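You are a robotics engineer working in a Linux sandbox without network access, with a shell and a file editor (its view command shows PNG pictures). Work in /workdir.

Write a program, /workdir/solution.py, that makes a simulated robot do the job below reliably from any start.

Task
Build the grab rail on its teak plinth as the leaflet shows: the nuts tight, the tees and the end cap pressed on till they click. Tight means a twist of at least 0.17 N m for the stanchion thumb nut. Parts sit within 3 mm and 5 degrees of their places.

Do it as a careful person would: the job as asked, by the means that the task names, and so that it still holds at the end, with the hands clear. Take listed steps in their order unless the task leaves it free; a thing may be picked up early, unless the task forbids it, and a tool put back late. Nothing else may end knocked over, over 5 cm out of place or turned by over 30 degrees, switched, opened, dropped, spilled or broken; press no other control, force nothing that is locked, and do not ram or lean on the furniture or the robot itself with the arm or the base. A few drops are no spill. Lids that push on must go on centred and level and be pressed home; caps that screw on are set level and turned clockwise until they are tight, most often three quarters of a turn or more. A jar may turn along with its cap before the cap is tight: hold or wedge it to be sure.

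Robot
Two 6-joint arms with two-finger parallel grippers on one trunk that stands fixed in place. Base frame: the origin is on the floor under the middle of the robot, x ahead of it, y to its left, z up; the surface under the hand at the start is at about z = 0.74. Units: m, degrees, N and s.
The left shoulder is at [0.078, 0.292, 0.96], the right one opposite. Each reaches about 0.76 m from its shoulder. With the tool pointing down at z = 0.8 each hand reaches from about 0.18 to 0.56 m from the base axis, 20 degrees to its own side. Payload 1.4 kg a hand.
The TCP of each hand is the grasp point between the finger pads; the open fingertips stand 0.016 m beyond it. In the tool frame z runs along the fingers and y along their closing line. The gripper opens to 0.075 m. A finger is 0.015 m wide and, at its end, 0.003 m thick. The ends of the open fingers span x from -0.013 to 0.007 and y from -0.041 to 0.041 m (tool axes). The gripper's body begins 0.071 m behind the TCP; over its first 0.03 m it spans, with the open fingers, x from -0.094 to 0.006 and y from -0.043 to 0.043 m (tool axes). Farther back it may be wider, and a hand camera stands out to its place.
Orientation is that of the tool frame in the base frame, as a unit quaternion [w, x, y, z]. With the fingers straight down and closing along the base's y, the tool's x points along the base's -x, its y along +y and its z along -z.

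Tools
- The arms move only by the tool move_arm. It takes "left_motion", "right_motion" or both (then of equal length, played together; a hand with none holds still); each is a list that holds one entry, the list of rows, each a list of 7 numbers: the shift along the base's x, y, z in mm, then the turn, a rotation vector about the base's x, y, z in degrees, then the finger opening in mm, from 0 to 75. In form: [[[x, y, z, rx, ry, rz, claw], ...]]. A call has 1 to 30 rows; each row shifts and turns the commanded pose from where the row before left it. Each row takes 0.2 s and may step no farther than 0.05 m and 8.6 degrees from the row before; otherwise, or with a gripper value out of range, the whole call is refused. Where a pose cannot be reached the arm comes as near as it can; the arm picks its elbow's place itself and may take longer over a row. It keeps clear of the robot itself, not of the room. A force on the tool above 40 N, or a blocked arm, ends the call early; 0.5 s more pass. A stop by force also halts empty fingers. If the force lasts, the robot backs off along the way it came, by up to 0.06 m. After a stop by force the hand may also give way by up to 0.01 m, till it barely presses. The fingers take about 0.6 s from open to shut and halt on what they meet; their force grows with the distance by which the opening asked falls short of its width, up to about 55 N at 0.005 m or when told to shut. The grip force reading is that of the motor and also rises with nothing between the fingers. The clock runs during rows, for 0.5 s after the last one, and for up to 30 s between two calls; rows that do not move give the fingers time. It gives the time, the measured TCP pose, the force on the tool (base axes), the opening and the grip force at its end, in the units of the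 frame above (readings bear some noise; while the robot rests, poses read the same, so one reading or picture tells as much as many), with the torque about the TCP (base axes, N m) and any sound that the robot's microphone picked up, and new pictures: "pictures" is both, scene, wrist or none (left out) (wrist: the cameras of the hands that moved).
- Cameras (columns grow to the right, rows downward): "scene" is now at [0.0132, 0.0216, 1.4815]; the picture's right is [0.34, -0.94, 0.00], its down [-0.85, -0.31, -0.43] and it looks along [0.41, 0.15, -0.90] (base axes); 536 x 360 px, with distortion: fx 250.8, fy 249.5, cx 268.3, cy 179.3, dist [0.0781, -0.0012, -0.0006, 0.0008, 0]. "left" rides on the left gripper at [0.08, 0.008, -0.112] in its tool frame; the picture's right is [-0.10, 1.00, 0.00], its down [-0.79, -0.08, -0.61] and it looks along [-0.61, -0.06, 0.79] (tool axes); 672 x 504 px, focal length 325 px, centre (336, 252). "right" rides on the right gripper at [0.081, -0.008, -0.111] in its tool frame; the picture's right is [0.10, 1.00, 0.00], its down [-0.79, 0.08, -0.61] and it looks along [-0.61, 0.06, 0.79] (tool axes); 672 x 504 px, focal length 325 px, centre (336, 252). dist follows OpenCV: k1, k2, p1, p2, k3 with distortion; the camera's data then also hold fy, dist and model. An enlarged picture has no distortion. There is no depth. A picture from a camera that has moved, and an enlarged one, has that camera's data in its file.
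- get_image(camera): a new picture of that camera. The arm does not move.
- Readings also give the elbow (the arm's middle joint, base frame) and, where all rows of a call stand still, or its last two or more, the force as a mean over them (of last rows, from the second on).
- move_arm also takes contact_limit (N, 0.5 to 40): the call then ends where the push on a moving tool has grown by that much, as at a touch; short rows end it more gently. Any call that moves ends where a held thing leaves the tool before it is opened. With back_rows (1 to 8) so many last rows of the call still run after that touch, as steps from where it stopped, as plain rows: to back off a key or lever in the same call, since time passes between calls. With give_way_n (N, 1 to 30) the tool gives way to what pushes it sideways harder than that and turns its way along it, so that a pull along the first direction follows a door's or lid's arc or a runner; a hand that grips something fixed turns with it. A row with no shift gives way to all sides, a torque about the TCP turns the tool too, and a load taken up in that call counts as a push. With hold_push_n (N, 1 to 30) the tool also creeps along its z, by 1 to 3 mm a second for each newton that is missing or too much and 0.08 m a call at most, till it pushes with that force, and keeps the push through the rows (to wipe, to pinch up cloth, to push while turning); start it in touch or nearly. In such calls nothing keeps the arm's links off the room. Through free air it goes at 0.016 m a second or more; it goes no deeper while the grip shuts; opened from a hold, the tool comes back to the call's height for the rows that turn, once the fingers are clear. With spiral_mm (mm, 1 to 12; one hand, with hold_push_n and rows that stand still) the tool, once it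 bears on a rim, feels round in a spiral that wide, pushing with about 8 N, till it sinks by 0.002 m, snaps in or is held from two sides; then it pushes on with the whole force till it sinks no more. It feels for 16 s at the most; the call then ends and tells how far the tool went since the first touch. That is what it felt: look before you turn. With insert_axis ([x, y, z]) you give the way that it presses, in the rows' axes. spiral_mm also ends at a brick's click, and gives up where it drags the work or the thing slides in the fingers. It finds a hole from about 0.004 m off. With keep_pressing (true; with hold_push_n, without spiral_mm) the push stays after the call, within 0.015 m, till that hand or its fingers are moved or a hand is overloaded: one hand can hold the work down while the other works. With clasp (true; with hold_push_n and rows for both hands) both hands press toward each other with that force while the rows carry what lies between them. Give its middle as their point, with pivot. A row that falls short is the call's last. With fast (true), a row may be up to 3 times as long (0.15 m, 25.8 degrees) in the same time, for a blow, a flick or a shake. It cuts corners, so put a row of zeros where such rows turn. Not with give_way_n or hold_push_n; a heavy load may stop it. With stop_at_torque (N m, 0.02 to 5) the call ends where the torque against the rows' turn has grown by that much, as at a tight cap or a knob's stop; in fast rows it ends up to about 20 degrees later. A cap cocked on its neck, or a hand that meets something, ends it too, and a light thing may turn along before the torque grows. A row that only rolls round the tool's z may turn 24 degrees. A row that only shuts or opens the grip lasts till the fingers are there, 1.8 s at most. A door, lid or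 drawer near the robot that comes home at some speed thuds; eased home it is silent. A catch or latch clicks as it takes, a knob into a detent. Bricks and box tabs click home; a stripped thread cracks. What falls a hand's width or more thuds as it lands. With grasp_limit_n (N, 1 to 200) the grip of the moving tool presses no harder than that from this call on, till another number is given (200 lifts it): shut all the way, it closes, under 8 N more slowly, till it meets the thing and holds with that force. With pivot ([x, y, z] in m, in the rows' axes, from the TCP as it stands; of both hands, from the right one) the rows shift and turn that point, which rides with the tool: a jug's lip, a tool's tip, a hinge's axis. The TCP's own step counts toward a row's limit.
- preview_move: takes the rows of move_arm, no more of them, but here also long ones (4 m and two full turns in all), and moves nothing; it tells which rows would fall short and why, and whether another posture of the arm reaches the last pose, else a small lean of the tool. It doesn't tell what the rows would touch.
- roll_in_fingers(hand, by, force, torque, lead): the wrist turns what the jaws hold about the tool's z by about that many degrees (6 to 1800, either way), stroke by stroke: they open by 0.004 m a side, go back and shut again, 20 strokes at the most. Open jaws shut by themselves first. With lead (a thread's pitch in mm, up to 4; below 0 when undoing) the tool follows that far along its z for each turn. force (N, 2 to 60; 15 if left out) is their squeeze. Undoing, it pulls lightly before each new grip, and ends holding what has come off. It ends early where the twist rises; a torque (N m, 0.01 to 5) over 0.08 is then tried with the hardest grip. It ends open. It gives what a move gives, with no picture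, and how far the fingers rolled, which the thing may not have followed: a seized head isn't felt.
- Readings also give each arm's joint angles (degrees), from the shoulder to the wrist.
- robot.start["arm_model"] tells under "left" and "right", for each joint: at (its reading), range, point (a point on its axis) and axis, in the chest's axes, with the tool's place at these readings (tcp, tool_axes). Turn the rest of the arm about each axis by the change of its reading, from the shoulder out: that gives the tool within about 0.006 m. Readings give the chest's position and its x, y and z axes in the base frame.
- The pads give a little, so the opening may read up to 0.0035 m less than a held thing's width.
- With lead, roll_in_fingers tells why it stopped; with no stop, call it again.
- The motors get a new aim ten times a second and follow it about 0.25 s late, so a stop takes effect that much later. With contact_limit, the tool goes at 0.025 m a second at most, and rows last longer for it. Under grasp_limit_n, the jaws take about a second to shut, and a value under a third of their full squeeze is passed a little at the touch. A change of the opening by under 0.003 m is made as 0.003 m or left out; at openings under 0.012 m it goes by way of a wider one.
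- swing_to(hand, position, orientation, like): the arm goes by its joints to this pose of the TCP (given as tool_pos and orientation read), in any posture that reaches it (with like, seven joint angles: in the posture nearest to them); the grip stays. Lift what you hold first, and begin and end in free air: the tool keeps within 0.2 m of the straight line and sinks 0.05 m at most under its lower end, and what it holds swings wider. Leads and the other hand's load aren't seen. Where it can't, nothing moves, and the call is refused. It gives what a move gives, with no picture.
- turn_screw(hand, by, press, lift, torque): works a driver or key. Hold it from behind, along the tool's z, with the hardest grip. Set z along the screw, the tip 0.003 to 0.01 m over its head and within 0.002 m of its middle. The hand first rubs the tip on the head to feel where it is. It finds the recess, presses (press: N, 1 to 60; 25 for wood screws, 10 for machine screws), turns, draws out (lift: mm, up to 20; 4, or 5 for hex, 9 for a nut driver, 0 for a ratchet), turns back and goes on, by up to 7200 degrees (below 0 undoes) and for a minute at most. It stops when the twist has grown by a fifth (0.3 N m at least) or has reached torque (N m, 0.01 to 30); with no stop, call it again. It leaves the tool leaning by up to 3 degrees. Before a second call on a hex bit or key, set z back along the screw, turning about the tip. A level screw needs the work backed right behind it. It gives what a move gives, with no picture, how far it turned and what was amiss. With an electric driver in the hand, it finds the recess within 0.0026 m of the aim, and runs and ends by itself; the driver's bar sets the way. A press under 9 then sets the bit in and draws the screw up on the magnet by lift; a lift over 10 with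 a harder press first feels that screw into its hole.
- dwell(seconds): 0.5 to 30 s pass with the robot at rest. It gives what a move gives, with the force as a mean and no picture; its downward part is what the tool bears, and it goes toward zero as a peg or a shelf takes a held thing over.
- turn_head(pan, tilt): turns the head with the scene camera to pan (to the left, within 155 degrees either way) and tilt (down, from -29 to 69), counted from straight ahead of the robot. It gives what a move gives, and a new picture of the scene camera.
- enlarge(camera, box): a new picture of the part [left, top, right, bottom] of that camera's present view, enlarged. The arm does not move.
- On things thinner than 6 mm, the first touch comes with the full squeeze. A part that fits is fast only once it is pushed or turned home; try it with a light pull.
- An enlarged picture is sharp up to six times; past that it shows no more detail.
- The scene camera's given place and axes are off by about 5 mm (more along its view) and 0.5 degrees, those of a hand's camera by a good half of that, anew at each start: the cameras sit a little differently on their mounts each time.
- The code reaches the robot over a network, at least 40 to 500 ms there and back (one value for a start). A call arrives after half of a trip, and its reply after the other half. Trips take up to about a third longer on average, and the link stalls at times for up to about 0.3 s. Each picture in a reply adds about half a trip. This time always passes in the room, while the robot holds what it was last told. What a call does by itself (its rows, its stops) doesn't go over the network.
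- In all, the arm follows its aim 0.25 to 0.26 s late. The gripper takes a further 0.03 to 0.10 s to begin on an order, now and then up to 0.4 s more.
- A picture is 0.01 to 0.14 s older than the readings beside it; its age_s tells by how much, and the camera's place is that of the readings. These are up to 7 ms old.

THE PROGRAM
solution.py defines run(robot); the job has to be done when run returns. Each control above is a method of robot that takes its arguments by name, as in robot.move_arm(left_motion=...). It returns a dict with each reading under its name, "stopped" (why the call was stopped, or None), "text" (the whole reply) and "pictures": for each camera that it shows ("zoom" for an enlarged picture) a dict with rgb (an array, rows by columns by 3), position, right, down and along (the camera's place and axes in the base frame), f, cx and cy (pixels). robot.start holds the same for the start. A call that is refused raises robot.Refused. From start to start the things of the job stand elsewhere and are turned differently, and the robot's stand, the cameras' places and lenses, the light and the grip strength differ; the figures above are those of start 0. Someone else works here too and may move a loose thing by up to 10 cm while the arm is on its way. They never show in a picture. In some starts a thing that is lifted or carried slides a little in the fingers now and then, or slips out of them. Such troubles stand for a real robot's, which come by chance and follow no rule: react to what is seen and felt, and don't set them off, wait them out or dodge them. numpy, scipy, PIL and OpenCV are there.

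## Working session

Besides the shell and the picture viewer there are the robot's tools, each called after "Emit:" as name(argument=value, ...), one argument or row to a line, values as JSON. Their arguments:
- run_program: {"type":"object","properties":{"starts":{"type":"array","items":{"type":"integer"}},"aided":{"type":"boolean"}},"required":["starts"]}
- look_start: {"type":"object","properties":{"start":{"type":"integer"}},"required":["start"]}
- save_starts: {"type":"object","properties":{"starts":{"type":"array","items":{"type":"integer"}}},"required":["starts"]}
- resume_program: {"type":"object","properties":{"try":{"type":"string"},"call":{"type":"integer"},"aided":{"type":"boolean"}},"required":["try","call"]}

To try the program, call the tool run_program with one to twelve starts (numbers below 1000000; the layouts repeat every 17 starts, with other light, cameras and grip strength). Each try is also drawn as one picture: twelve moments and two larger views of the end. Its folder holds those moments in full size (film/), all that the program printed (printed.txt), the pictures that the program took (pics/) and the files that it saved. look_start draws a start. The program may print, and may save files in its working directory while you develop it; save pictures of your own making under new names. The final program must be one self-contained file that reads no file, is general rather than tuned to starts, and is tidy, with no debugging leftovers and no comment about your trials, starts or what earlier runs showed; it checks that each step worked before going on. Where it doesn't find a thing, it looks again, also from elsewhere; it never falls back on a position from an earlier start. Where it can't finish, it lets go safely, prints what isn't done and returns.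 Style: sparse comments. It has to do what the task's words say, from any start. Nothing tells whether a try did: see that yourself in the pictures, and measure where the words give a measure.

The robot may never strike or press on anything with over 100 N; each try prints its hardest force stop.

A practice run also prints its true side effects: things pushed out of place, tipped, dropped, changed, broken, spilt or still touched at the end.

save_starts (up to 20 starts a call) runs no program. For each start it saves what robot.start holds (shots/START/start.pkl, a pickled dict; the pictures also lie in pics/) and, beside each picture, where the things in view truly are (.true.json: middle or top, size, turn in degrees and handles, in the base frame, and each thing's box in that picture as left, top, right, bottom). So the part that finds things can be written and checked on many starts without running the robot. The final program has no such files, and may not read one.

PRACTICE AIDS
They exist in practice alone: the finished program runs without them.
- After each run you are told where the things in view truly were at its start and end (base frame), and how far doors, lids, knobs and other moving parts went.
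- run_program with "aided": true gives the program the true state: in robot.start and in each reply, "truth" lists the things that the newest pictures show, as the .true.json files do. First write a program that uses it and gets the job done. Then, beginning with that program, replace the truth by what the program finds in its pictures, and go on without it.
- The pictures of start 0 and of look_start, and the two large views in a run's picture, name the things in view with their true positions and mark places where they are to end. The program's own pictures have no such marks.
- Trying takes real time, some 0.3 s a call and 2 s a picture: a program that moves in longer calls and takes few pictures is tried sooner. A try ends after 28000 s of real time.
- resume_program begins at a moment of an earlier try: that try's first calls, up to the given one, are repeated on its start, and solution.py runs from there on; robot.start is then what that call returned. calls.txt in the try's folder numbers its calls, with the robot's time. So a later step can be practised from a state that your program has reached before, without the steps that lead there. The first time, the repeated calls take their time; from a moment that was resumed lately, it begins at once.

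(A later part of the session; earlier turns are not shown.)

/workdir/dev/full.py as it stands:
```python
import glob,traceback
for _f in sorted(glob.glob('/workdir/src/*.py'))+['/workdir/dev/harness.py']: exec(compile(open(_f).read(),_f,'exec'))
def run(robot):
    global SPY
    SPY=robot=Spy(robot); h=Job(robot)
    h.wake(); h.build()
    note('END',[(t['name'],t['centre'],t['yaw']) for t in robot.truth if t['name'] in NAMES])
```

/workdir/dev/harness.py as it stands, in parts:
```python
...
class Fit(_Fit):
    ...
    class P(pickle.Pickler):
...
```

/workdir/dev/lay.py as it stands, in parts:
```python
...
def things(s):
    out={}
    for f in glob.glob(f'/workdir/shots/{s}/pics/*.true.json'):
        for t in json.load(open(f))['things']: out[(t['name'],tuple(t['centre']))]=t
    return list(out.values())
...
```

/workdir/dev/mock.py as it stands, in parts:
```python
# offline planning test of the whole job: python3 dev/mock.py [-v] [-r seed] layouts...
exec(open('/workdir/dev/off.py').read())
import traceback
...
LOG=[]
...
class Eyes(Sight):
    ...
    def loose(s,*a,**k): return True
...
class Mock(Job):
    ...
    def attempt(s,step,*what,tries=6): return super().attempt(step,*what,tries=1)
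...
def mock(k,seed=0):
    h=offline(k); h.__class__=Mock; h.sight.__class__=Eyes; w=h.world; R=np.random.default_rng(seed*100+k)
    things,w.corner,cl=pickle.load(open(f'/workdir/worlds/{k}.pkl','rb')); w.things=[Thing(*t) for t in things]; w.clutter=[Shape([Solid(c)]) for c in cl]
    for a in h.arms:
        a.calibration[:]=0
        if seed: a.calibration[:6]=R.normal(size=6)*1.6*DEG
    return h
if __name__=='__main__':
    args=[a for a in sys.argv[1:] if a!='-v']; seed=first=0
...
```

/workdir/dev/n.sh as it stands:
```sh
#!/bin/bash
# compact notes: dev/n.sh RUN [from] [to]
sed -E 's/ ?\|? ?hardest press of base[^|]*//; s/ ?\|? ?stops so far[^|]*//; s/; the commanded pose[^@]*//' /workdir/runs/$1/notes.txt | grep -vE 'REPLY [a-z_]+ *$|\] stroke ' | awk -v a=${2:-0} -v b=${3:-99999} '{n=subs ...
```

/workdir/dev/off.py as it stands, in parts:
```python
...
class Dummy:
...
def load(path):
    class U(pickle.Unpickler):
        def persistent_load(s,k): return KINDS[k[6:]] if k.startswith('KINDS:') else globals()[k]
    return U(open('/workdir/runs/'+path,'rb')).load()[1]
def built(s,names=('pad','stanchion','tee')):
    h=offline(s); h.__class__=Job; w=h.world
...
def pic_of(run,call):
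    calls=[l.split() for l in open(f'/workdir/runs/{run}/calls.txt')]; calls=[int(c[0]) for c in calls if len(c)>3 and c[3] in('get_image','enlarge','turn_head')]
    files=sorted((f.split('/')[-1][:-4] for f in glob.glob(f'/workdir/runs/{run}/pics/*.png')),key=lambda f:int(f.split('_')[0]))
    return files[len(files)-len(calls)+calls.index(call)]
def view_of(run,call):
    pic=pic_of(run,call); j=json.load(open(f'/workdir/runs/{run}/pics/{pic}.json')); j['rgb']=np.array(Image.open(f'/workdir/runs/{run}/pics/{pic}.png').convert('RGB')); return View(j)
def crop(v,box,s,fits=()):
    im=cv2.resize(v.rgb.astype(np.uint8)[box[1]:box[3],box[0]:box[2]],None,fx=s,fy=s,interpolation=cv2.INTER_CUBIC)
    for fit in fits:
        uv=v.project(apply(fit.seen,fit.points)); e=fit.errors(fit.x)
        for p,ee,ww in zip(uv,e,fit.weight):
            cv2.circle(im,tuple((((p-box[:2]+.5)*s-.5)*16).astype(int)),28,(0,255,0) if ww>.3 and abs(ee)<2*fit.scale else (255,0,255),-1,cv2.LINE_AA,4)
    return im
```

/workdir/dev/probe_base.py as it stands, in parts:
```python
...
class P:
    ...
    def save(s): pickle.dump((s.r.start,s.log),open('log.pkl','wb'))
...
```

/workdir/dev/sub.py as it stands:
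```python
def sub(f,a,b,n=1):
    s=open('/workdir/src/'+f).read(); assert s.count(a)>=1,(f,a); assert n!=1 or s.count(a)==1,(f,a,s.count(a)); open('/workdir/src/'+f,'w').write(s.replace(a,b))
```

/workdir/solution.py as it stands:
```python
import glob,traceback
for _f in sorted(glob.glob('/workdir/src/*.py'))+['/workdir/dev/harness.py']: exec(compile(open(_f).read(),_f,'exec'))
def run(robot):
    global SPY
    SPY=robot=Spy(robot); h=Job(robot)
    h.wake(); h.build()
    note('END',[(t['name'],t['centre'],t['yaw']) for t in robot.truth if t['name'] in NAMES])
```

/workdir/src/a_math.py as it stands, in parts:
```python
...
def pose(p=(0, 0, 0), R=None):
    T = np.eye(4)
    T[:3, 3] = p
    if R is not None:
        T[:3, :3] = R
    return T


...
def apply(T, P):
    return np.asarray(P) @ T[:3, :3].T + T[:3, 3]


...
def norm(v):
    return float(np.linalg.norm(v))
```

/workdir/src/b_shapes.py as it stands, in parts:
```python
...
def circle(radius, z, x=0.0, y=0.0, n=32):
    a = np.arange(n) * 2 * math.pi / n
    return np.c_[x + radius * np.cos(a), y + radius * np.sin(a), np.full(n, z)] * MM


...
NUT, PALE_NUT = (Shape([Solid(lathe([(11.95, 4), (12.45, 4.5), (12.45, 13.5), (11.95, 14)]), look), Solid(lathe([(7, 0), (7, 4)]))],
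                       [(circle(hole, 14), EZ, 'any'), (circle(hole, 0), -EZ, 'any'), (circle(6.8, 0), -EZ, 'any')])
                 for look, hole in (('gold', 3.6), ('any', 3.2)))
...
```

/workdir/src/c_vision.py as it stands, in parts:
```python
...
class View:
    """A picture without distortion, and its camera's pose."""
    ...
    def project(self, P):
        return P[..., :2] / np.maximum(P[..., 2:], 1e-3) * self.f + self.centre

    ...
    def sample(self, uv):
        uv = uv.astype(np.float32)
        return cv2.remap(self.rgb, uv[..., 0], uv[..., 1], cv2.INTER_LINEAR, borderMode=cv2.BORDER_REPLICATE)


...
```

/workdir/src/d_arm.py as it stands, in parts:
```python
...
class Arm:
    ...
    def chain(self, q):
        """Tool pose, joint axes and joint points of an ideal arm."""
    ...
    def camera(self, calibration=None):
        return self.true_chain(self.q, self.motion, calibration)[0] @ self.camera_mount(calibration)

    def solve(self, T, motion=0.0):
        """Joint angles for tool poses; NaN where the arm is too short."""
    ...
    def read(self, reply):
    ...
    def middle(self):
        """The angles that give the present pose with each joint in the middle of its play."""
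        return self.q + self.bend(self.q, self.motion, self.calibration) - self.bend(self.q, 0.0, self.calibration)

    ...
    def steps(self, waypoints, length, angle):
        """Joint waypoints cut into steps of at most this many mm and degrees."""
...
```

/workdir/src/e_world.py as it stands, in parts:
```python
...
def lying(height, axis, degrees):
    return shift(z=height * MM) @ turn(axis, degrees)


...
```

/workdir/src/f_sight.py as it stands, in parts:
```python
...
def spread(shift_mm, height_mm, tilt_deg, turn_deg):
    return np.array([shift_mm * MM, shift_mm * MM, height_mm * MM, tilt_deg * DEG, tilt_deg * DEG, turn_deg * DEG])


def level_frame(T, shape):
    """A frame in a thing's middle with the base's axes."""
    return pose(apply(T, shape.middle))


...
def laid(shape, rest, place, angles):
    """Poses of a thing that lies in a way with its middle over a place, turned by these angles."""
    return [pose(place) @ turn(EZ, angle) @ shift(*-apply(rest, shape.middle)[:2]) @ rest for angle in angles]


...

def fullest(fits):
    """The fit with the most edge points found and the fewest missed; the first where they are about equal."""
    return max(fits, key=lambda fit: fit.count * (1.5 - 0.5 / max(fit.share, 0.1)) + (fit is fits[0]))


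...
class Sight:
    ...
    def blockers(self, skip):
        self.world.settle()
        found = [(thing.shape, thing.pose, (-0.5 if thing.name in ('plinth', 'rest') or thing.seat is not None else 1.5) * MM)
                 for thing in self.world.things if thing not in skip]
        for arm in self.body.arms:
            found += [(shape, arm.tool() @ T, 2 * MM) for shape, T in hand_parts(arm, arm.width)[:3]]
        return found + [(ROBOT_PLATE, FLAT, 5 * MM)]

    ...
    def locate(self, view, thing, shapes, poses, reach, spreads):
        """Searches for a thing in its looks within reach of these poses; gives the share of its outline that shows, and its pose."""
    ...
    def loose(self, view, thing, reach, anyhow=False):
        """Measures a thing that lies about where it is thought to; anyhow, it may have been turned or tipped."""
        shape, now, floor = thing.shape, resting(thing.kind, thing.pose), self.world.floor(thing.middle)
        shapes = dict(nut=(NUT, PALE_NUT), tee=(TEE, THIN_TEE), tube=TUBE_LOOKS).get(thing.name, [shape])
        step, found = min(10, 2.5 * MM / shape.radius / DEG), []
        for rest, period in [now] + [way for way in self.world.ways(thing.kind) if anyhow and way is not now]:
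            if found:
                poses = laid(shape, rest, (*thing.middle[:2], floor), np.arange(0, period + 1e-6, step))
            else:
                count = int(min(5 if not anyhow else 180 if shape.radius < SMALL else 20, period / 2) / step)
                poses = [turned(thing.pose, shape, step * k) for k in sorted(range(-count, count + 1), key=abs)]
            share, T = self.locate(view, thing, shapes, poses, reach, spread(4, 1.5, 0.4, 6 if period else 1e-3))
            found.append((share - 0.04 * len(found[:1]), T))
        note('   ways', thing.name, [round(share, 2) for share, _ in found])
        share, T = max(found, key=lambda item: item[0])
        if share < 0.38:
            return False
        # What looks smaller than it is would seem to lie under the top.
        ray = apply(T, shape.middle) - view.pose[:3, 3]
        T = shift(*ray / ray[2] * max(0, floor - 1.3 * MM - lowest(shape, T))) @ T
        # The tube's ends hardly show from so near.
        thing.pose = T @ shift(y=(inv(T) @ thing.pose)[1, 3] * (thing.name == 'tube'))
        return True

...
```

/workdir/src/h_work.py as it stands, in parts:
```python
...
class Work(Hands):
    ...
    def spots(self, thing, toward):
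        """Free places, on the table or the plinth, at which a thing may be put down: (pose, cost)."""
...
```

```bash
cd /workdir && python3 - <<'E'
s=open('dev/off.py').read()
s=s.replace("    return U(open('/workdir/runs/'+path,'rb')).load()[1]\n","""    h=U(open('/workdir/runs/'+path,'rb')).load()[1]; h.__dict__.setdefault('stretched',17); h.world.__dict__.setdefault('upset',False)
    for t in h.world.things: t.__dict__.setdefault('origin',t.pose); t.kind=KINDS[t.name]; t.shape=t.kind.shape
    return h
""")
s+='''def sheet2(ims,cols,scale=1):
    h=max(i.shape[0] for i in ims); w=max(i.shape[1] for i in ims); S=np.zeros((h*-(-len(ims)//cols),w*cols,3),np.uint8)
    for k,i in enumerate(ims): S[k//cols*h:k//cols*h+i.shape[0],k%cols*w:k%cols*w+i.shape[1]]=i
    Image.fromarray(cv2.resize(S,None,fx=scale,fy=scale,interpolation=cv2.INTER_AREA)).save('/workdir/pics/m.png')
def arm_view(h,run,c,name,width=50):
    v=view_of(run,c); a=h.left if name=='left' else h.right; cal=a.calibration; a.calibration=cal*0; a.q=a.solve(v.pose@inv(a.mount)); a.calibration=cal; a.motion=np.zeros(6); v.pose=a.camera(); a.width=width
    return a,v
'''
open('dev/off.py','w').write(s)
E
W=150 dev/n.sh 062_start104 | grep -E 'pick nut|TROUBLE|CHECK|survey' | cut -c1-330; grep -E 'enlarge' runs/062_start104/calls.txt | sed -n '1,200p' | awk '$1>225' | head -5;  grep -E '^\[(50[0-9]|49[0-9]) ' runs/062_start104/all.txt | grep -v "fit.*share" | cut -c1-200
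```

```text
[11 10s] survey [('plinth', 253, 110, 765), ('leaflet', 627, 179, 872), ('tube', 385, 118, 763), ('grip', 443, 110, 769), ('rest', 417, 109, 755), ('p
[40 61s] survey [('plinth', 253, 110, 765), ('leaflet', 627, 179, 872), ('tube', 385, 118, 763), ('grip', 443, 110, 769), ('rest', 417, 110, 755), ('p
[40 61s] CHECKPOINT 1 40
[72 117s] survey [('plinth', 299, 109, 766), ('leaflet', 629, 179, 872), ('tube', 389, 117, 763), ('grip', 448, 112, 769), ('rest', 430, 111, 755), ('
[72 117s] CHECKPOINT 2 72
[92 153s] CHECKPOINT 3 92
[95 162s] TROUBLE lay Failed no way to take the pad to its place @ lay>bring>fetch>plan 
[106 174s] survey [('plinth', 299, 109, 765), ('leaflet', 629, 179, 872), ('tube', 389, 117, 763), ('grip', 448, 112, 769), ('rest', 430, 111, 755), (
[110 190s] TROUBLE lay Failed no way to take the pad to its place @ lay>bring>fetch>plan 
[121 202s] survey [('plinth', 299, 109, 765), ('leaflet', 629, 179, 872), ('tube', 388, 117, 763), ('grip', 448, 112, 769), ('rest', 430, 111, 755), (
[159 284s] CHECKPOINT 4 159
[177 311s] CHECKPOINT 5 177
[199 342s] CHECKPOINT 6 199
[206 357s] pick nut [-0.6 -0.7  1. ] [0.4 1.4 0.9] [-13.8  42.4  98.4  35.6  91.2  -0.9]
[263 497s] CHECKPOINT 7 263
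[269 509s] pick nut [-0.9 -0.  -0.1] [1.1 0.1 1.9] [ -2.7  54.   78.3  53.6  93.  -19.8]
[409 748s] CHECKPOINT 8 409
[418 768s] pick nut [-1.4  2.4  1.6] [-2.4 -0.8  2.2] [22.4 63.1 57.8 53.2 89.5 -1.3]
[422 775s] TROUBLE fasten Stopped stopped in row 8 (right hand): the held thing left the tool@ fasten>set_nut>bring>travel>follow>play 
[433 782s] survey [('plinth', 297, 110, 766), ('leaflet', 629, 179, 872), ('tube', 389, 117, 763), ('grip', 448, 112, 769), ('rest', 430, 111, 755), (
[443 805s] pick nut [0.1 1.  0.2] [-0.5 -0.3  1.9] [34.1 52.1 79.4 42.8 89.6  0.4]
[501 956s] CHECKPOINT 9 501
[509 973s] pick nut [-2.1  2.  -0.7] [-4.2  4.8  1.4] [ 51.2  59.5  65.   53.5  86.8 -45.9]
[537 999s] TROUBLE fasten Missing the nut is not at its place @ fasten>set_nut>leave 
[548 1008s] survey [('plinth', 298, 110, 766), ('leaflet', 629, 179, 872), ('tube', 389, 117, 763), ('grip', 448, 112, 769), ('rest', 430, 111, 755), 
[557 1020s] survey [('plinth', 298, 109, 766), ('leaflet', 629, 177, 872), ('tube', 389, 116, 763), ('grip', 448, 111, 769), ('rest', 430, 110, 755), 
[561 1033s] TROUBLE fasten Missing no nut is to be seen @ fasten>set_nut>bring 
[571 1041s] survey [('plinth', 298, 110, 766), ('leaflet', 629, 179, 872), ('tube', 389, 118, 763), ('grip', 448, 112, 769), ('rest', 430, 111, 755), 
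[580 1053s] survey [('plinth', 298, 109, 766), ('leaflet', 629, 178, 872), ('tube', 389, 116, 763), ('grip', 448, 111, 769), ('rest', 430, 110, 755), 
[584 1067s] TROUBLE fasten Missing no nut is to be seen @ fasten>set_nut>bring 
[594 1074s] survey [('plinth', 298, 110, 766), ('leaflet', 629, 179, 872), ('tube', 389, 117, 763), ('grip', 448, 112, 769), ('rest', 430, 111, 755), 
[603 1086s] survey [('plinth', 298, 109, 766), ('leaflet', 630, 178, 872), ('tube', 389, 116, 763), ('grip', 448, 111, 769), ('rest', 430, 110, 755), 
[607 1100s] TROUBLE fasten Missing no nut is to be seen @ fasten>set_nut>bring 
[617 1107s] survey [('plinth', 298, 110, 766), ('leaflet', 629, 179, 872), ('tube', 389, 117, 763), ('grip', 448, 112, 769), ('rest', 430, 111, 755), 
[626 1120s] survey [('plinth', 298, 109, 766), ('leaflet', 629, 178, 872), ('tube', 389, 116, 763), ('grip', 448, 111, 769), ('rest', 430, 110, 755), 
[630 1134s] TROUBLE fasten Missing no nut is to be seen @ fasten>set_nut>bring 
[640 1142s] survey [('plinth', 298, 110, 766), ('leaflet', 629, 179, 872), ('tube', 389, 117, 763), ('grip', 448, 112, 769), ('rest', 430, 111, 755), 
[649 1154s] survey [('plinth', 298, 109, 766), ('leaflet', 630, 177, 872), ('tube', 389, 116, 763), ('grip', 448, 111, 769), ('rest', 430, 110, 755), 
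[653 1168s] TROUBLE fasten Missing no nut is to be seen @ fasten>set_nut>bring 
[663 1175s] survey [('plinth', 298, 110, 766), ('leaflet', 629, 179, 872), ('tube', 389, 117, 763), ('grip', 448, 112, 769), ('rest', 430, 111, 755), 
[672 1187s] survey [('plinth', 298, 109, 766), ('leaflet', 621, 180, 872), ('tube', 389, 116, 763), ('grip', 448, 111, 769), ('rest', 430, 110, 755), 
[683 1201s] survey [('plinth', 298, 110, 766), ('leaflet', 629, 179, 872), ('tube', 389, 117, 763), ('grip', 448, 112, 769), ('rest', 430, 111, 755), 
[692 1213s] survey [('plinth', 298, 109, 766), ('leaflet', 629, 178, 872), ('tube', 389, 116, 763), ('grip', 448, 111, 769), ('rest', 430, 110, 755), 
263 497.6 s enlarge
265 501.5 s enlarge
267 504.8 s enlarge
274 514.4 s enlarge
277 517.3 s enlarge
[491 928s] stroke 13 1928 tq 0.07 w 23.7 0 ('43.0', -67.0)
[493 938s] stroke 14 2066 tq 0.09 w 23.5 0 ('42.0', 153.0)
[495 951s] REPLY move_arm stopped in row 21 (left hand): the torque grew by the amount asked; the commanded pose is now the measured one @ 
[495 951s] stroke 15 2192 tq -0.06 w 23.4 1 ('42.0', 44.0)
[501 956s] nut seat [ 50.6 -99.8  35.4]
[501 956s] CHECKPOINT 9 501
[506 969s]    run 1 [ 0.2 -0.8  1.5] [-11.   7.  22.  16. -19.  -1.]
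[508 971s]    run 2 [-0.3  1.4 -1.5] [ 11.  11. -58. -43.  11.   8.]
[509 973s] pick nut [-2.1  2.  -0.7] [-4.2  4.8  1.4] [ 51.2  59.5  65.   53.5  86.8 -45.9]
```

```bash
cd /workdir && cat > dev/nut_t.py <<'E'
exec(open('/workdir/dev/off.py').read())
def note(*a):
    if 'ways' in a[0]: print(a[2],end=' ')
run='062_start104'; ims=[]
calls=[int(l.split()[0]) for l in open(f'/workdir/runs/{run}/calls.txt') if l.strip().endswith('enlarge')]
for ck,rng in (('ck_6',(200,206)),('ck_7',(264,269)),('ck_8',(410,418)),('ck_8',(434,443)),('ck_9',(502,509))):
    for c in [c for c in calls if rng[0]<c<=rng[1]]:
        h=load(f'{run}/{ck}.pkl'); w=h.world; w.upset=True
        j=json.load(open(f'/workdir/runs/{run}/pics/{pic_of(run,c)}.json')); p=np.array(j['position'])
        best=None
        for name in('left','right'):
            a,v=arm_view(h,run,c,name); 
            e=norm(gap(a.chain(a.q)[0]@a.mount,View(dict(j,rgb=np.zeros((2,2,3)))).pose))
            best=name if np.isfinite(e) and (p[1]>.11)==(name=='left') else best
            a.q=PARK.copy()
        a,v=arm_view(h,run,c,best or 'right',45)
        ray=v.pose[:3,:3]@np.r_[(v.size/2-v.centre)/v.f,1]; P=v.pose[:3,3]+ray*(TABLE+7*MM-v.pose[2,3])/ray[2]
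        t=min([t for t in w.all('nut') if t.seat is None],key=lambda t:norm(t.middle-P)); t.pose=pose((*P[:2],TABLE))
        t0=time.time(); print(c,best,end=' '); ok=h.sight.loose(v,t,22*MM,True); print(ok,'up %.1f'%t.pose[2,2],t.middle/MM,'%.1fs'%(time.time()-t0))
        ims.append(v.rgb.astype(np.uint8))
sheet2(ims,5,.4)
E
python3 dev/nut_t.py
```

```text
numpy/linalg/_linalg.py:2431: RuntimeWarning: invalid value encountered in det
  r = _umath_linalg.det(a, signature=signature)
Traceback (most recent call last):
  File "/workdir/dev/nut_t.py", line 13, in <module>
    e=norm(gap(a.chain(a.q)[0]@a.mount,View(dict(j,rgb=np.zeros((2,2,3)))).pose))
           ~~~^^^^^^^^^^^^^^^^^^^^^^^^^^^^^^^^^^^^^^^^^^^^^^^^^^^^^^^^^^^^^^^^^^
  File "/workdir/src/a_math.py", line 70, in gap
    return np.r_[B[:3, 3] - A[:3, 3], rotvec(B[:3, :3] @ A[:3, :3].T)]
                                      ~~~~~~^^^^^^^^^^^^^^^^^^^^^^^^^
  File "/workdir/src/a_math.py", line 37, in rotvec
    return Rotation.from_matrix(R).as_rotvec()
           ~~~~~~~~~~~~~~~~~~~~^^^
  File "scipy/spatial/transform/_rotation.pyx", line 1159, in scipy.spatial.transform._rotation.Rotation.from_matrix
numpy.linalg.LinAlgError: SVD did not converge
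```

View /workdir/pics/m.png

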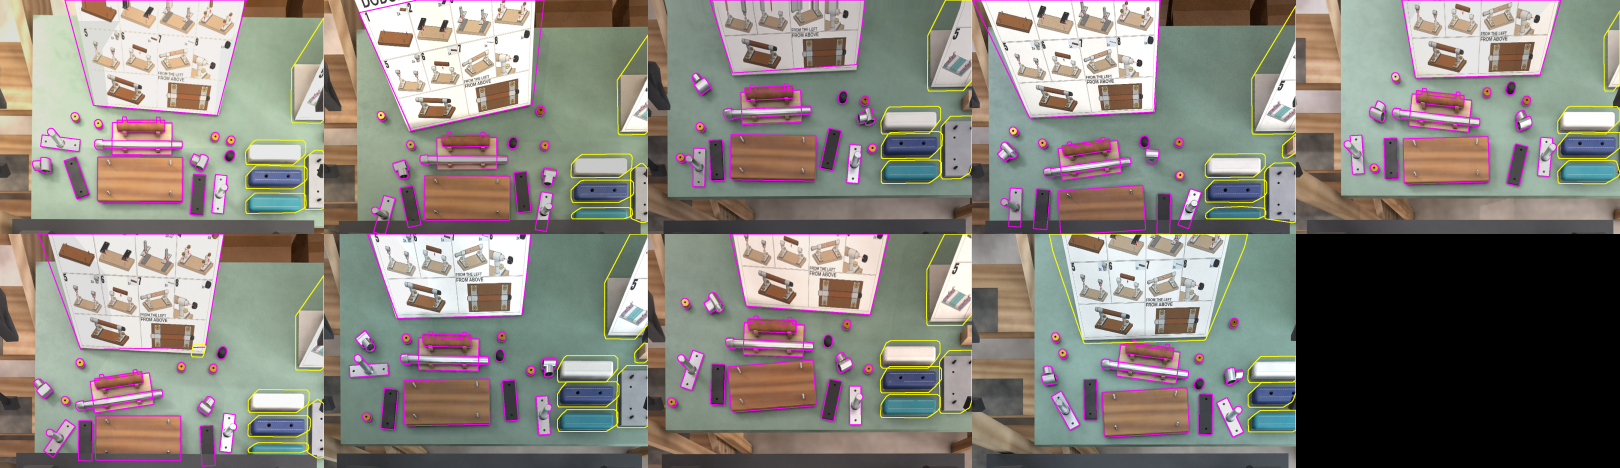

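```bash
cd /workdir && python3 - <<'E'
s=open('dev/nut_t.py').read()
a=s.index("        best=None"); b=s.index("        a,v=arm_view(h,run,c,best or")
s=s[:a]+"        best={200:'left',264:'right',410:'right',434:'left',502:'right'}[rng[0]]\n"+s[b:]
open('dev/nut_t.py','w').write(s)
E
grep -E 'TRUTH.*nut' runs/062_start104/all.txt | cut -c1-40 | sed -n '1~3p'; python3 dev/nut_t.py
```

```text
[211 362s]    TRUTH left nut rel [ 2.  -
[274 514s]    TRUTH left nut rel [ 1.2  
[282 522s]    TRUTH left nut rel [ 1.3  
[453 815s]    TRUTH right nut rel [-0.5 
[521 986s]    TRUTH left nut rel [-0.5  
202 left [0.86, 0.5, 0.27] True up 1.0 [423.53 395.67 747.76] 0.3s
204 left [0.87, 0.49, 0.33] True up 1.0 [424.12 393.84 747.31] 0.4s
265 right Traceback (most recent call last):
  File "/workdir/dev/nut_t.py", line 14, in <module>
    t0=time.time(); print(c,best,end=' '); ok=h.sight.loose(v,t,22*MM,True); print(ok,'up %.1f'%t.pose[2,2],t.middle/MM,'%.1fs'%(time.time()-t0))
                                              ~~~~~~~~~~~~~^^^^^^^^^^^^^^^^
  File "/workdir/src/f_sight.py", line 165, in loose
    share, T = self.locate(view, thing, shapes, poses, reach, spread(4, 1.5, 0.4, 6 if period else 1e-3))
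               ~~~~~~~~~~~^^^^^^^^^^^^^^^^^^^^^^^^^^^^^^^^^^^^^^^^^^^^^^^^^^^^^^^^^^^^^^^^^^^^^^^^^^^^^^^
  File "/workdir/src/f_sight.py", line 148, in locate
    for _, T in slide(view, shape, poses, reach, blockers)[:2] + [(0, poses[0])]:
                ~~~~~^^^^^^^^^^^^^^^^^^^^^^^^^^^^^^^^^^^^^
  File "/workdir/src/c_vision.py", line 138, in slide
    return search(overhead([view], middle - half, middle + half, middle[2]), shape, poses, reach, blockers)
                  ~~~~~~~~^^^^^^^^^^^^^^^^^^^^^^^^^^^^^^^^^^^^^^^^^^^^^^^^^
  File "/workdir/src/c_vision.py", line 28, in overhead
    x, y = np.meshgrid(np.arange(low[0], high[0], MM), np.arange(high[1], low[1], -MM))
                       ~~~~~~~~~^^^^^^^^^^^^^^^^^^^^^
ValueError: arange: cannot compute length
```

```bash
cd /workdir && sed -i "s/264:'right',410:'right',434:'left',502:'right'/264:'left',410:'right',434:'right',502:'left'/" dev/nut_t.py && python3 dev/nut_t.py
```

```text
202 left [0.86, 0.5, 0.27] True up 1.0 [423.53 395.67 747.76] 0.3s
204 left [0.87, 0.49, 0.33] True up 1.0 [424.12 393.84 747.31] 0.4s
265 left [0.86, 0.46, 0.34] True up 1.0 [450.01 342.86 747.39] 0.2s
267 left [0.84, 0.5, 0.31] True up 1.0 [450.72 342.97 746.04] 0.4s
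412 right [0.88, 0.49, 0.24] True up 1.0 [ 502.63 -126.69  745.87] 0.3s
414 right [0.87, 0.49, 0.3] True up 1.0 [ 503.16 -126.85  747.28] 0.3s
416 right [0.86, 0.49, 0.37] True up 1.0 [ 502.2  -126.62  745.72] 0.4s
436 right [0.0, 0.19, 0.26] False up 1.0 [363.5  25.4 747. ] 0.5s
438 right [0.88, 0.5, 0.25] True up 1.0 [418.4  -67.26 746.79] 0.3s
440 right [0.86, 0.5, 0.26] True up 1.0 [417.95 -64.29 746.16] 0.3s
442 right [0.88, 0.51, 0.38] True up 1.0 [416.49 -65.29 746.64] 0.4s
503 left [0.83, 0.63, 0.43] True up 1.0 [368.54 -49.52 745.71] 0.5s
505 left [0.85, 0.69, 0.38] True up 1.0 [367.93 -51.15 745.71] 0.5s
507 left [0.87, 0.68, 0.41] True up 1.0 [368.08 -50.44 745.71] 0.6s
```

View /workdir/pics/m.png

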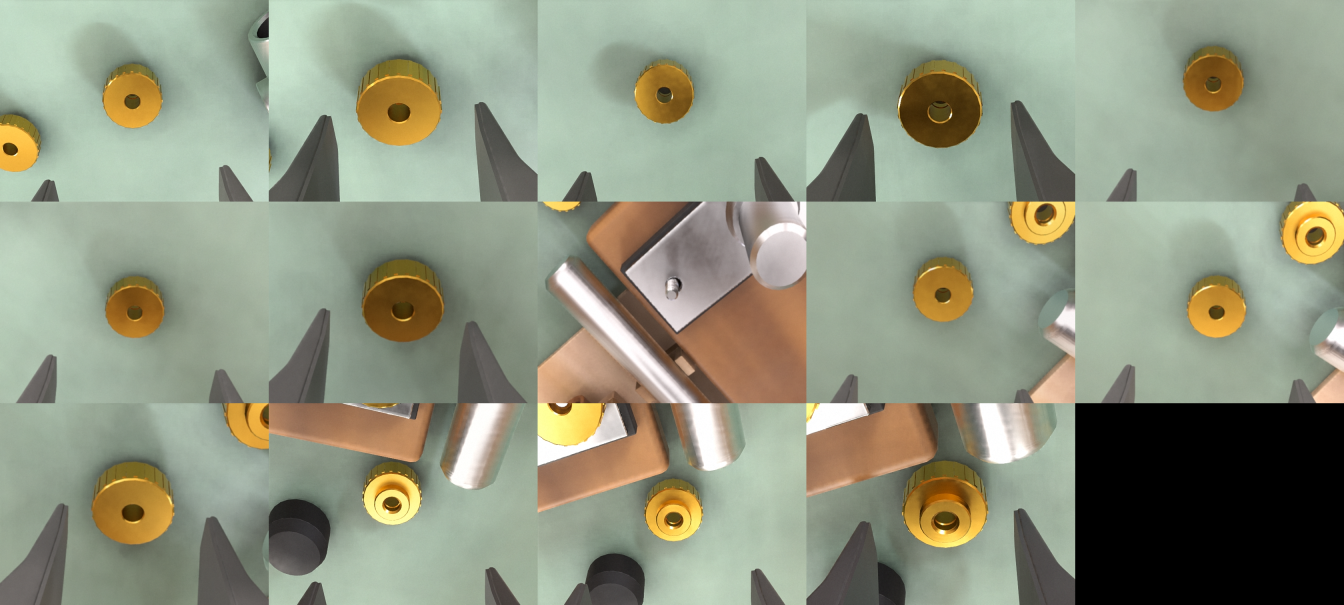

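```bash
cd /workdir && cat > /tmp/t2.py <<'E'
exec(open('/workdir/dev/off.py').read())
run='062_start104'; ims=[]
for c in (505,507):
    h=load(f'{run}/ck_9.pkl'); w=h.world; a,v=arm_view(h,run,c,'left',45)
    T=pose((.368,-.0505,TABLE))@lying(14,EY,180); t=min(w.all('nut'),key=lambda t:norm(t.middle-T[:3,3])); t.pose=T
    for shape in (NUT,PALE_NUT):
        s,T2=h.sight.locate(v,t,[shape],[T],22*MM,spread(4,1.5,.4,1e-3)); fr=level_frame(T2,shape)
        f=Fit(v,fr,[(shape,inv(fr)@T2)],spread(4,1.5,.4,1e-3),(.8,.5),h.sight.blockers([t])); print(s,f.share,T2[:3,3]/MM)
        u=v.project(f.seen[:3,3]).astype(int); r=int(v.f*.02/f.seen[2,3]); im=crop(v,np.array([u[0]-r,u[1]-r,u[0]+r,u[1]+r]),330/r,[f]); ims.append(im)
sheet2(ims,2,.8)
E
python3 /tmp/t2.py
```

```text
0.5992934287250897 0.603391335551917 [367.64 -52.24 754.55]
0.7368423474680943 0.7555719476108173 [367.73 -51.94 754.74]
0.6880155756175949 0.7193791619690426 [367.66 -52.05 754.  ]
0.7158225941307405 0.749533143108793 [367.58 -52.18 753.66]
```

View /workdir/pics/m.png

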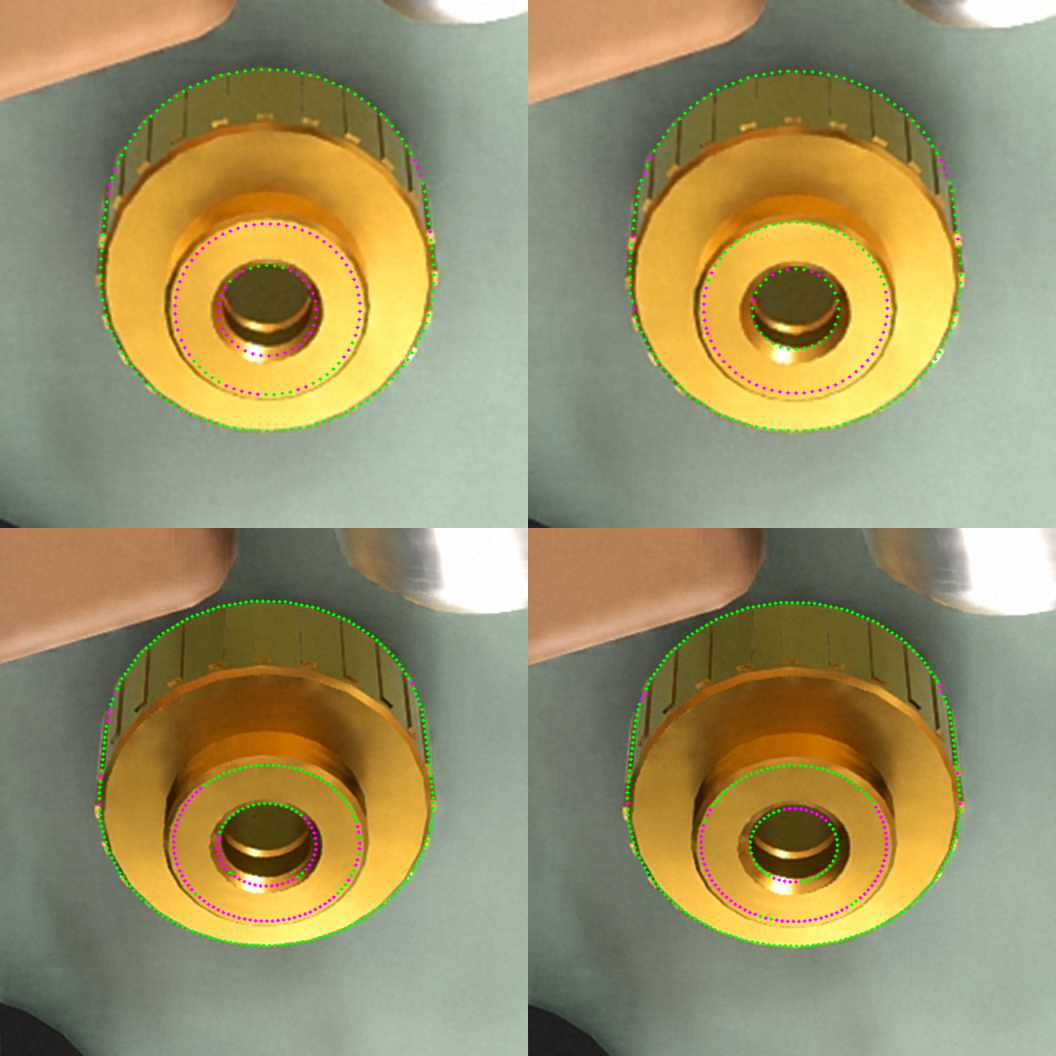

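```bash
cd /workdir && cat > /tmp/e5.py <<'E'
exec(open('/workdir/dev/sub.py').read())
sub('b_shapes.py',"(circle(hole, 0), -EZ, 'any'), (circle(6.8, 0), -EZ, 'any')])","(circle(4.1, 0), -EZ, 'any'), (circle(7.1, 0), -EZ, 'any')])")
sub('f_sight.py','''def fullest(fits):''','''def ringed(view, T):
    """Whether the top of a nut that seems to stand upright shows the ring of its collar."""
    rings = np.array([circle(radius, 14) for radius in np.arange(5.4, 10.3, 0.4)])
    grey = np.log(view.sample(view.project(apply(inv(view.pose) @ T, rings))).mean(-1) + 20)
    note('   ringed', '%.3f' % np.median(np.abs(np.diff(grey, 2, axis=0)).max(0)))
    return np.median(np.abs(np.diff(grey, 2, axis=0)).max(0)) > 0.08


def fullest(fits):''')
sub('f_sight.py','''            found.append((share - 0.04 * len(found[:1]), T))
''','''            doubt = 0.04 * len(found[:1]) + 0.3 * (shape is NUT and T[2, 2] > 0.9 and self.world.upset and ringed(view, T))
            found.append((share - doubt, T))
''')
E
python3 /tmp/e5.py; sed -i "s/    if 'ways' in a\[0\]: print(a\[2\],end=' ')/    print(a[-1],end=' ')/" dev/nut_t.py; python3 dev/nut_t.py; ls runs | tr '\n' ' ' | tail -c 600
```

```text
202 left 0.030 [np.float64(0.86), np.float64(0.48), np.float64(0.22)] True up 1.0 [423.53 395.67 747.76] 0.2s
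204 left 0.036 [np.float64(0.87), np.float64(0.46), np.float64(0.34)] True up 1.0 [424.12 393.84 747.31] 0.3s
265 left 0.045 [np.float64(0.86), np.float64(0.46), np.float64(0.34)] True up 1.0 [450.01 342.86 747.39] 0.2s
267 left 0.076 [np.float64(0.84), np.float64(0.47), np.float64(0.32)] True up 1.0 [450.72 342.97 746.04] 0.4s
412 right 0.041 [np.float64(0.88), np.float64(0.47), np.float64(0.25)] True up 1.0 [ 502.63 -126.69  745.87] 0.2s
414 right 0.038 [np.float64(0.87), np.float64(0.48), np.float64(0.28)] True up 1.0 [ 503.16 -126.85  747.28] 0.3s
416 right 0.051 [np.float64(0.86), np.float64(0.47), np.float64(0.34)] True up 1.0 [ 502.2  -126.62  745.72] 0.3s
436 right 0.045 [np.float64(0.0), np.float64(0.13), np.float64(0.24)] False up 1.0 [363.5  25.4 747. ] 0.4s
438 right 0.027 [np.float64(0.88), np.float64(0.48), np.float64(0.23)] True up 1.0 [418.4  -67.26 746.79] 0.2s
440 right 0.024 [np.float64(0.86), np.float64(0.49), np.float64(0.25)] True up 1.0 [417.95 -64.29 746.16] 0.3s
442 right 0.029 [np.float64(0.88), np.float64(0.49), np.float64(0.36)] True up 1.0 [416.49 -65.29 746.64] 0.4s
503 left 0.383 [np.float64(0.53), np.float64(0.9), np.float64(0.43)] True up -1.0 [368.8  -50.68 747.47] 0.4s
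505 left 0.474 [np.float64(0.55), np.float64(0.83), np.float64(0.38)] True up -1.0 [367.61 -52.28 747.42] 0.5s
507 left 0.518 [np.float64(0.57), np.float64(0.89), np.float64(0.39)] True up -1.0 [367.65 -52.01 747.25] 0.5s
22 029_start24 029_start27 029_start28 029_start32 029_start33 030_start1 030_start11 031_start1 032_start1 033_start11 034_start11 035_start1 035_start11 036_start1 037_start1 038_start1 039_start1 040_start1 041_start1 042_start1 043_start1 044_start1 045_start1 046_start1 047_start1 048_start17 048_start18 048_start23 048_start25 048_start26 048_start29 048_start30 048_start31 049_start5 049_start8 050_start8 051_start5 052_start5 052_start7 053_start7 054_start7 055_start7 056_start7 057_start5 058_start5 059_start5 060_start5 061_start5 062_start104 062_start108 062_start109 062_start118 
```

```bash
cd /workdir && sed -i 's/\.max(0)) > 0\.08/.max(0)) > 0.17/' src/f_sight.py && cat > dev/mock2.py <<'E'
# tumbled parts: python3 dev/mock2.py name rest_index layouts...
import sys
args=sys.argv[1:]; sys.argv=sys.argv[:1]
src=open('/workdir/dev/mock.py').read(); exec(src[:src.index("if __name__")])
name,ri=args[0],int(args[1]); STEP=dict(stanchion=4,nut=6,tee=10,cap=13,pad=2,grip=12,tube=12)[name]
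for k in map(int,args[2:]):
    h=mock(k); w=h.world; steps=h.steps(); R=np.random.default_rng(k)
    for n,*s in steps[:STEP]: h.attempt(*s)
    LOG.clear(); t0=time.process_time(); w.upset=True
    loose=[t for t in w.all(name) if t.seat is None]; t=max(loose,key=lambda t:t.middle[1])
    for o in loose:
        if o is not t: w.things.remove(o)
    sp=h.spots(t,t.middle+np.r_[R.normal(size=2)*.1,0]); p=sp[R.integers(min(6,len(sp)))][0] if sp else t.middle*(1,1,0)+TABLE*EZ
    t.pose=laid(t.shape,t.kind.rests[ri][0],p,[R.uniform(0,360)])[0]
    try: h.attempt(*steps[STEP][1:]); r='ok'
    except Exception as e: r='FAIL'
    print(name,ri,k,np.round(p/MM),r,'%.0fs'%(time.process_time()-t0),'; '.join(l[6:] for l in LOG if l.startswith('RELAY')),flush=True)
E
export OMP_NUM_THREADS=1; nohup sh -c 'for a in "nut 0" "nut 1" "tee 0" "stanchion 0" "cap 0" "cap 1" "grip 0" "tube 0"; do python3 dev/mock2.py $a 0 2 5 7 8 12 16; done' > /tmp/mock2.txt 2>&1 &
cd /workdir; cp dev/full.py solution.py
```

```text
(no output)
```

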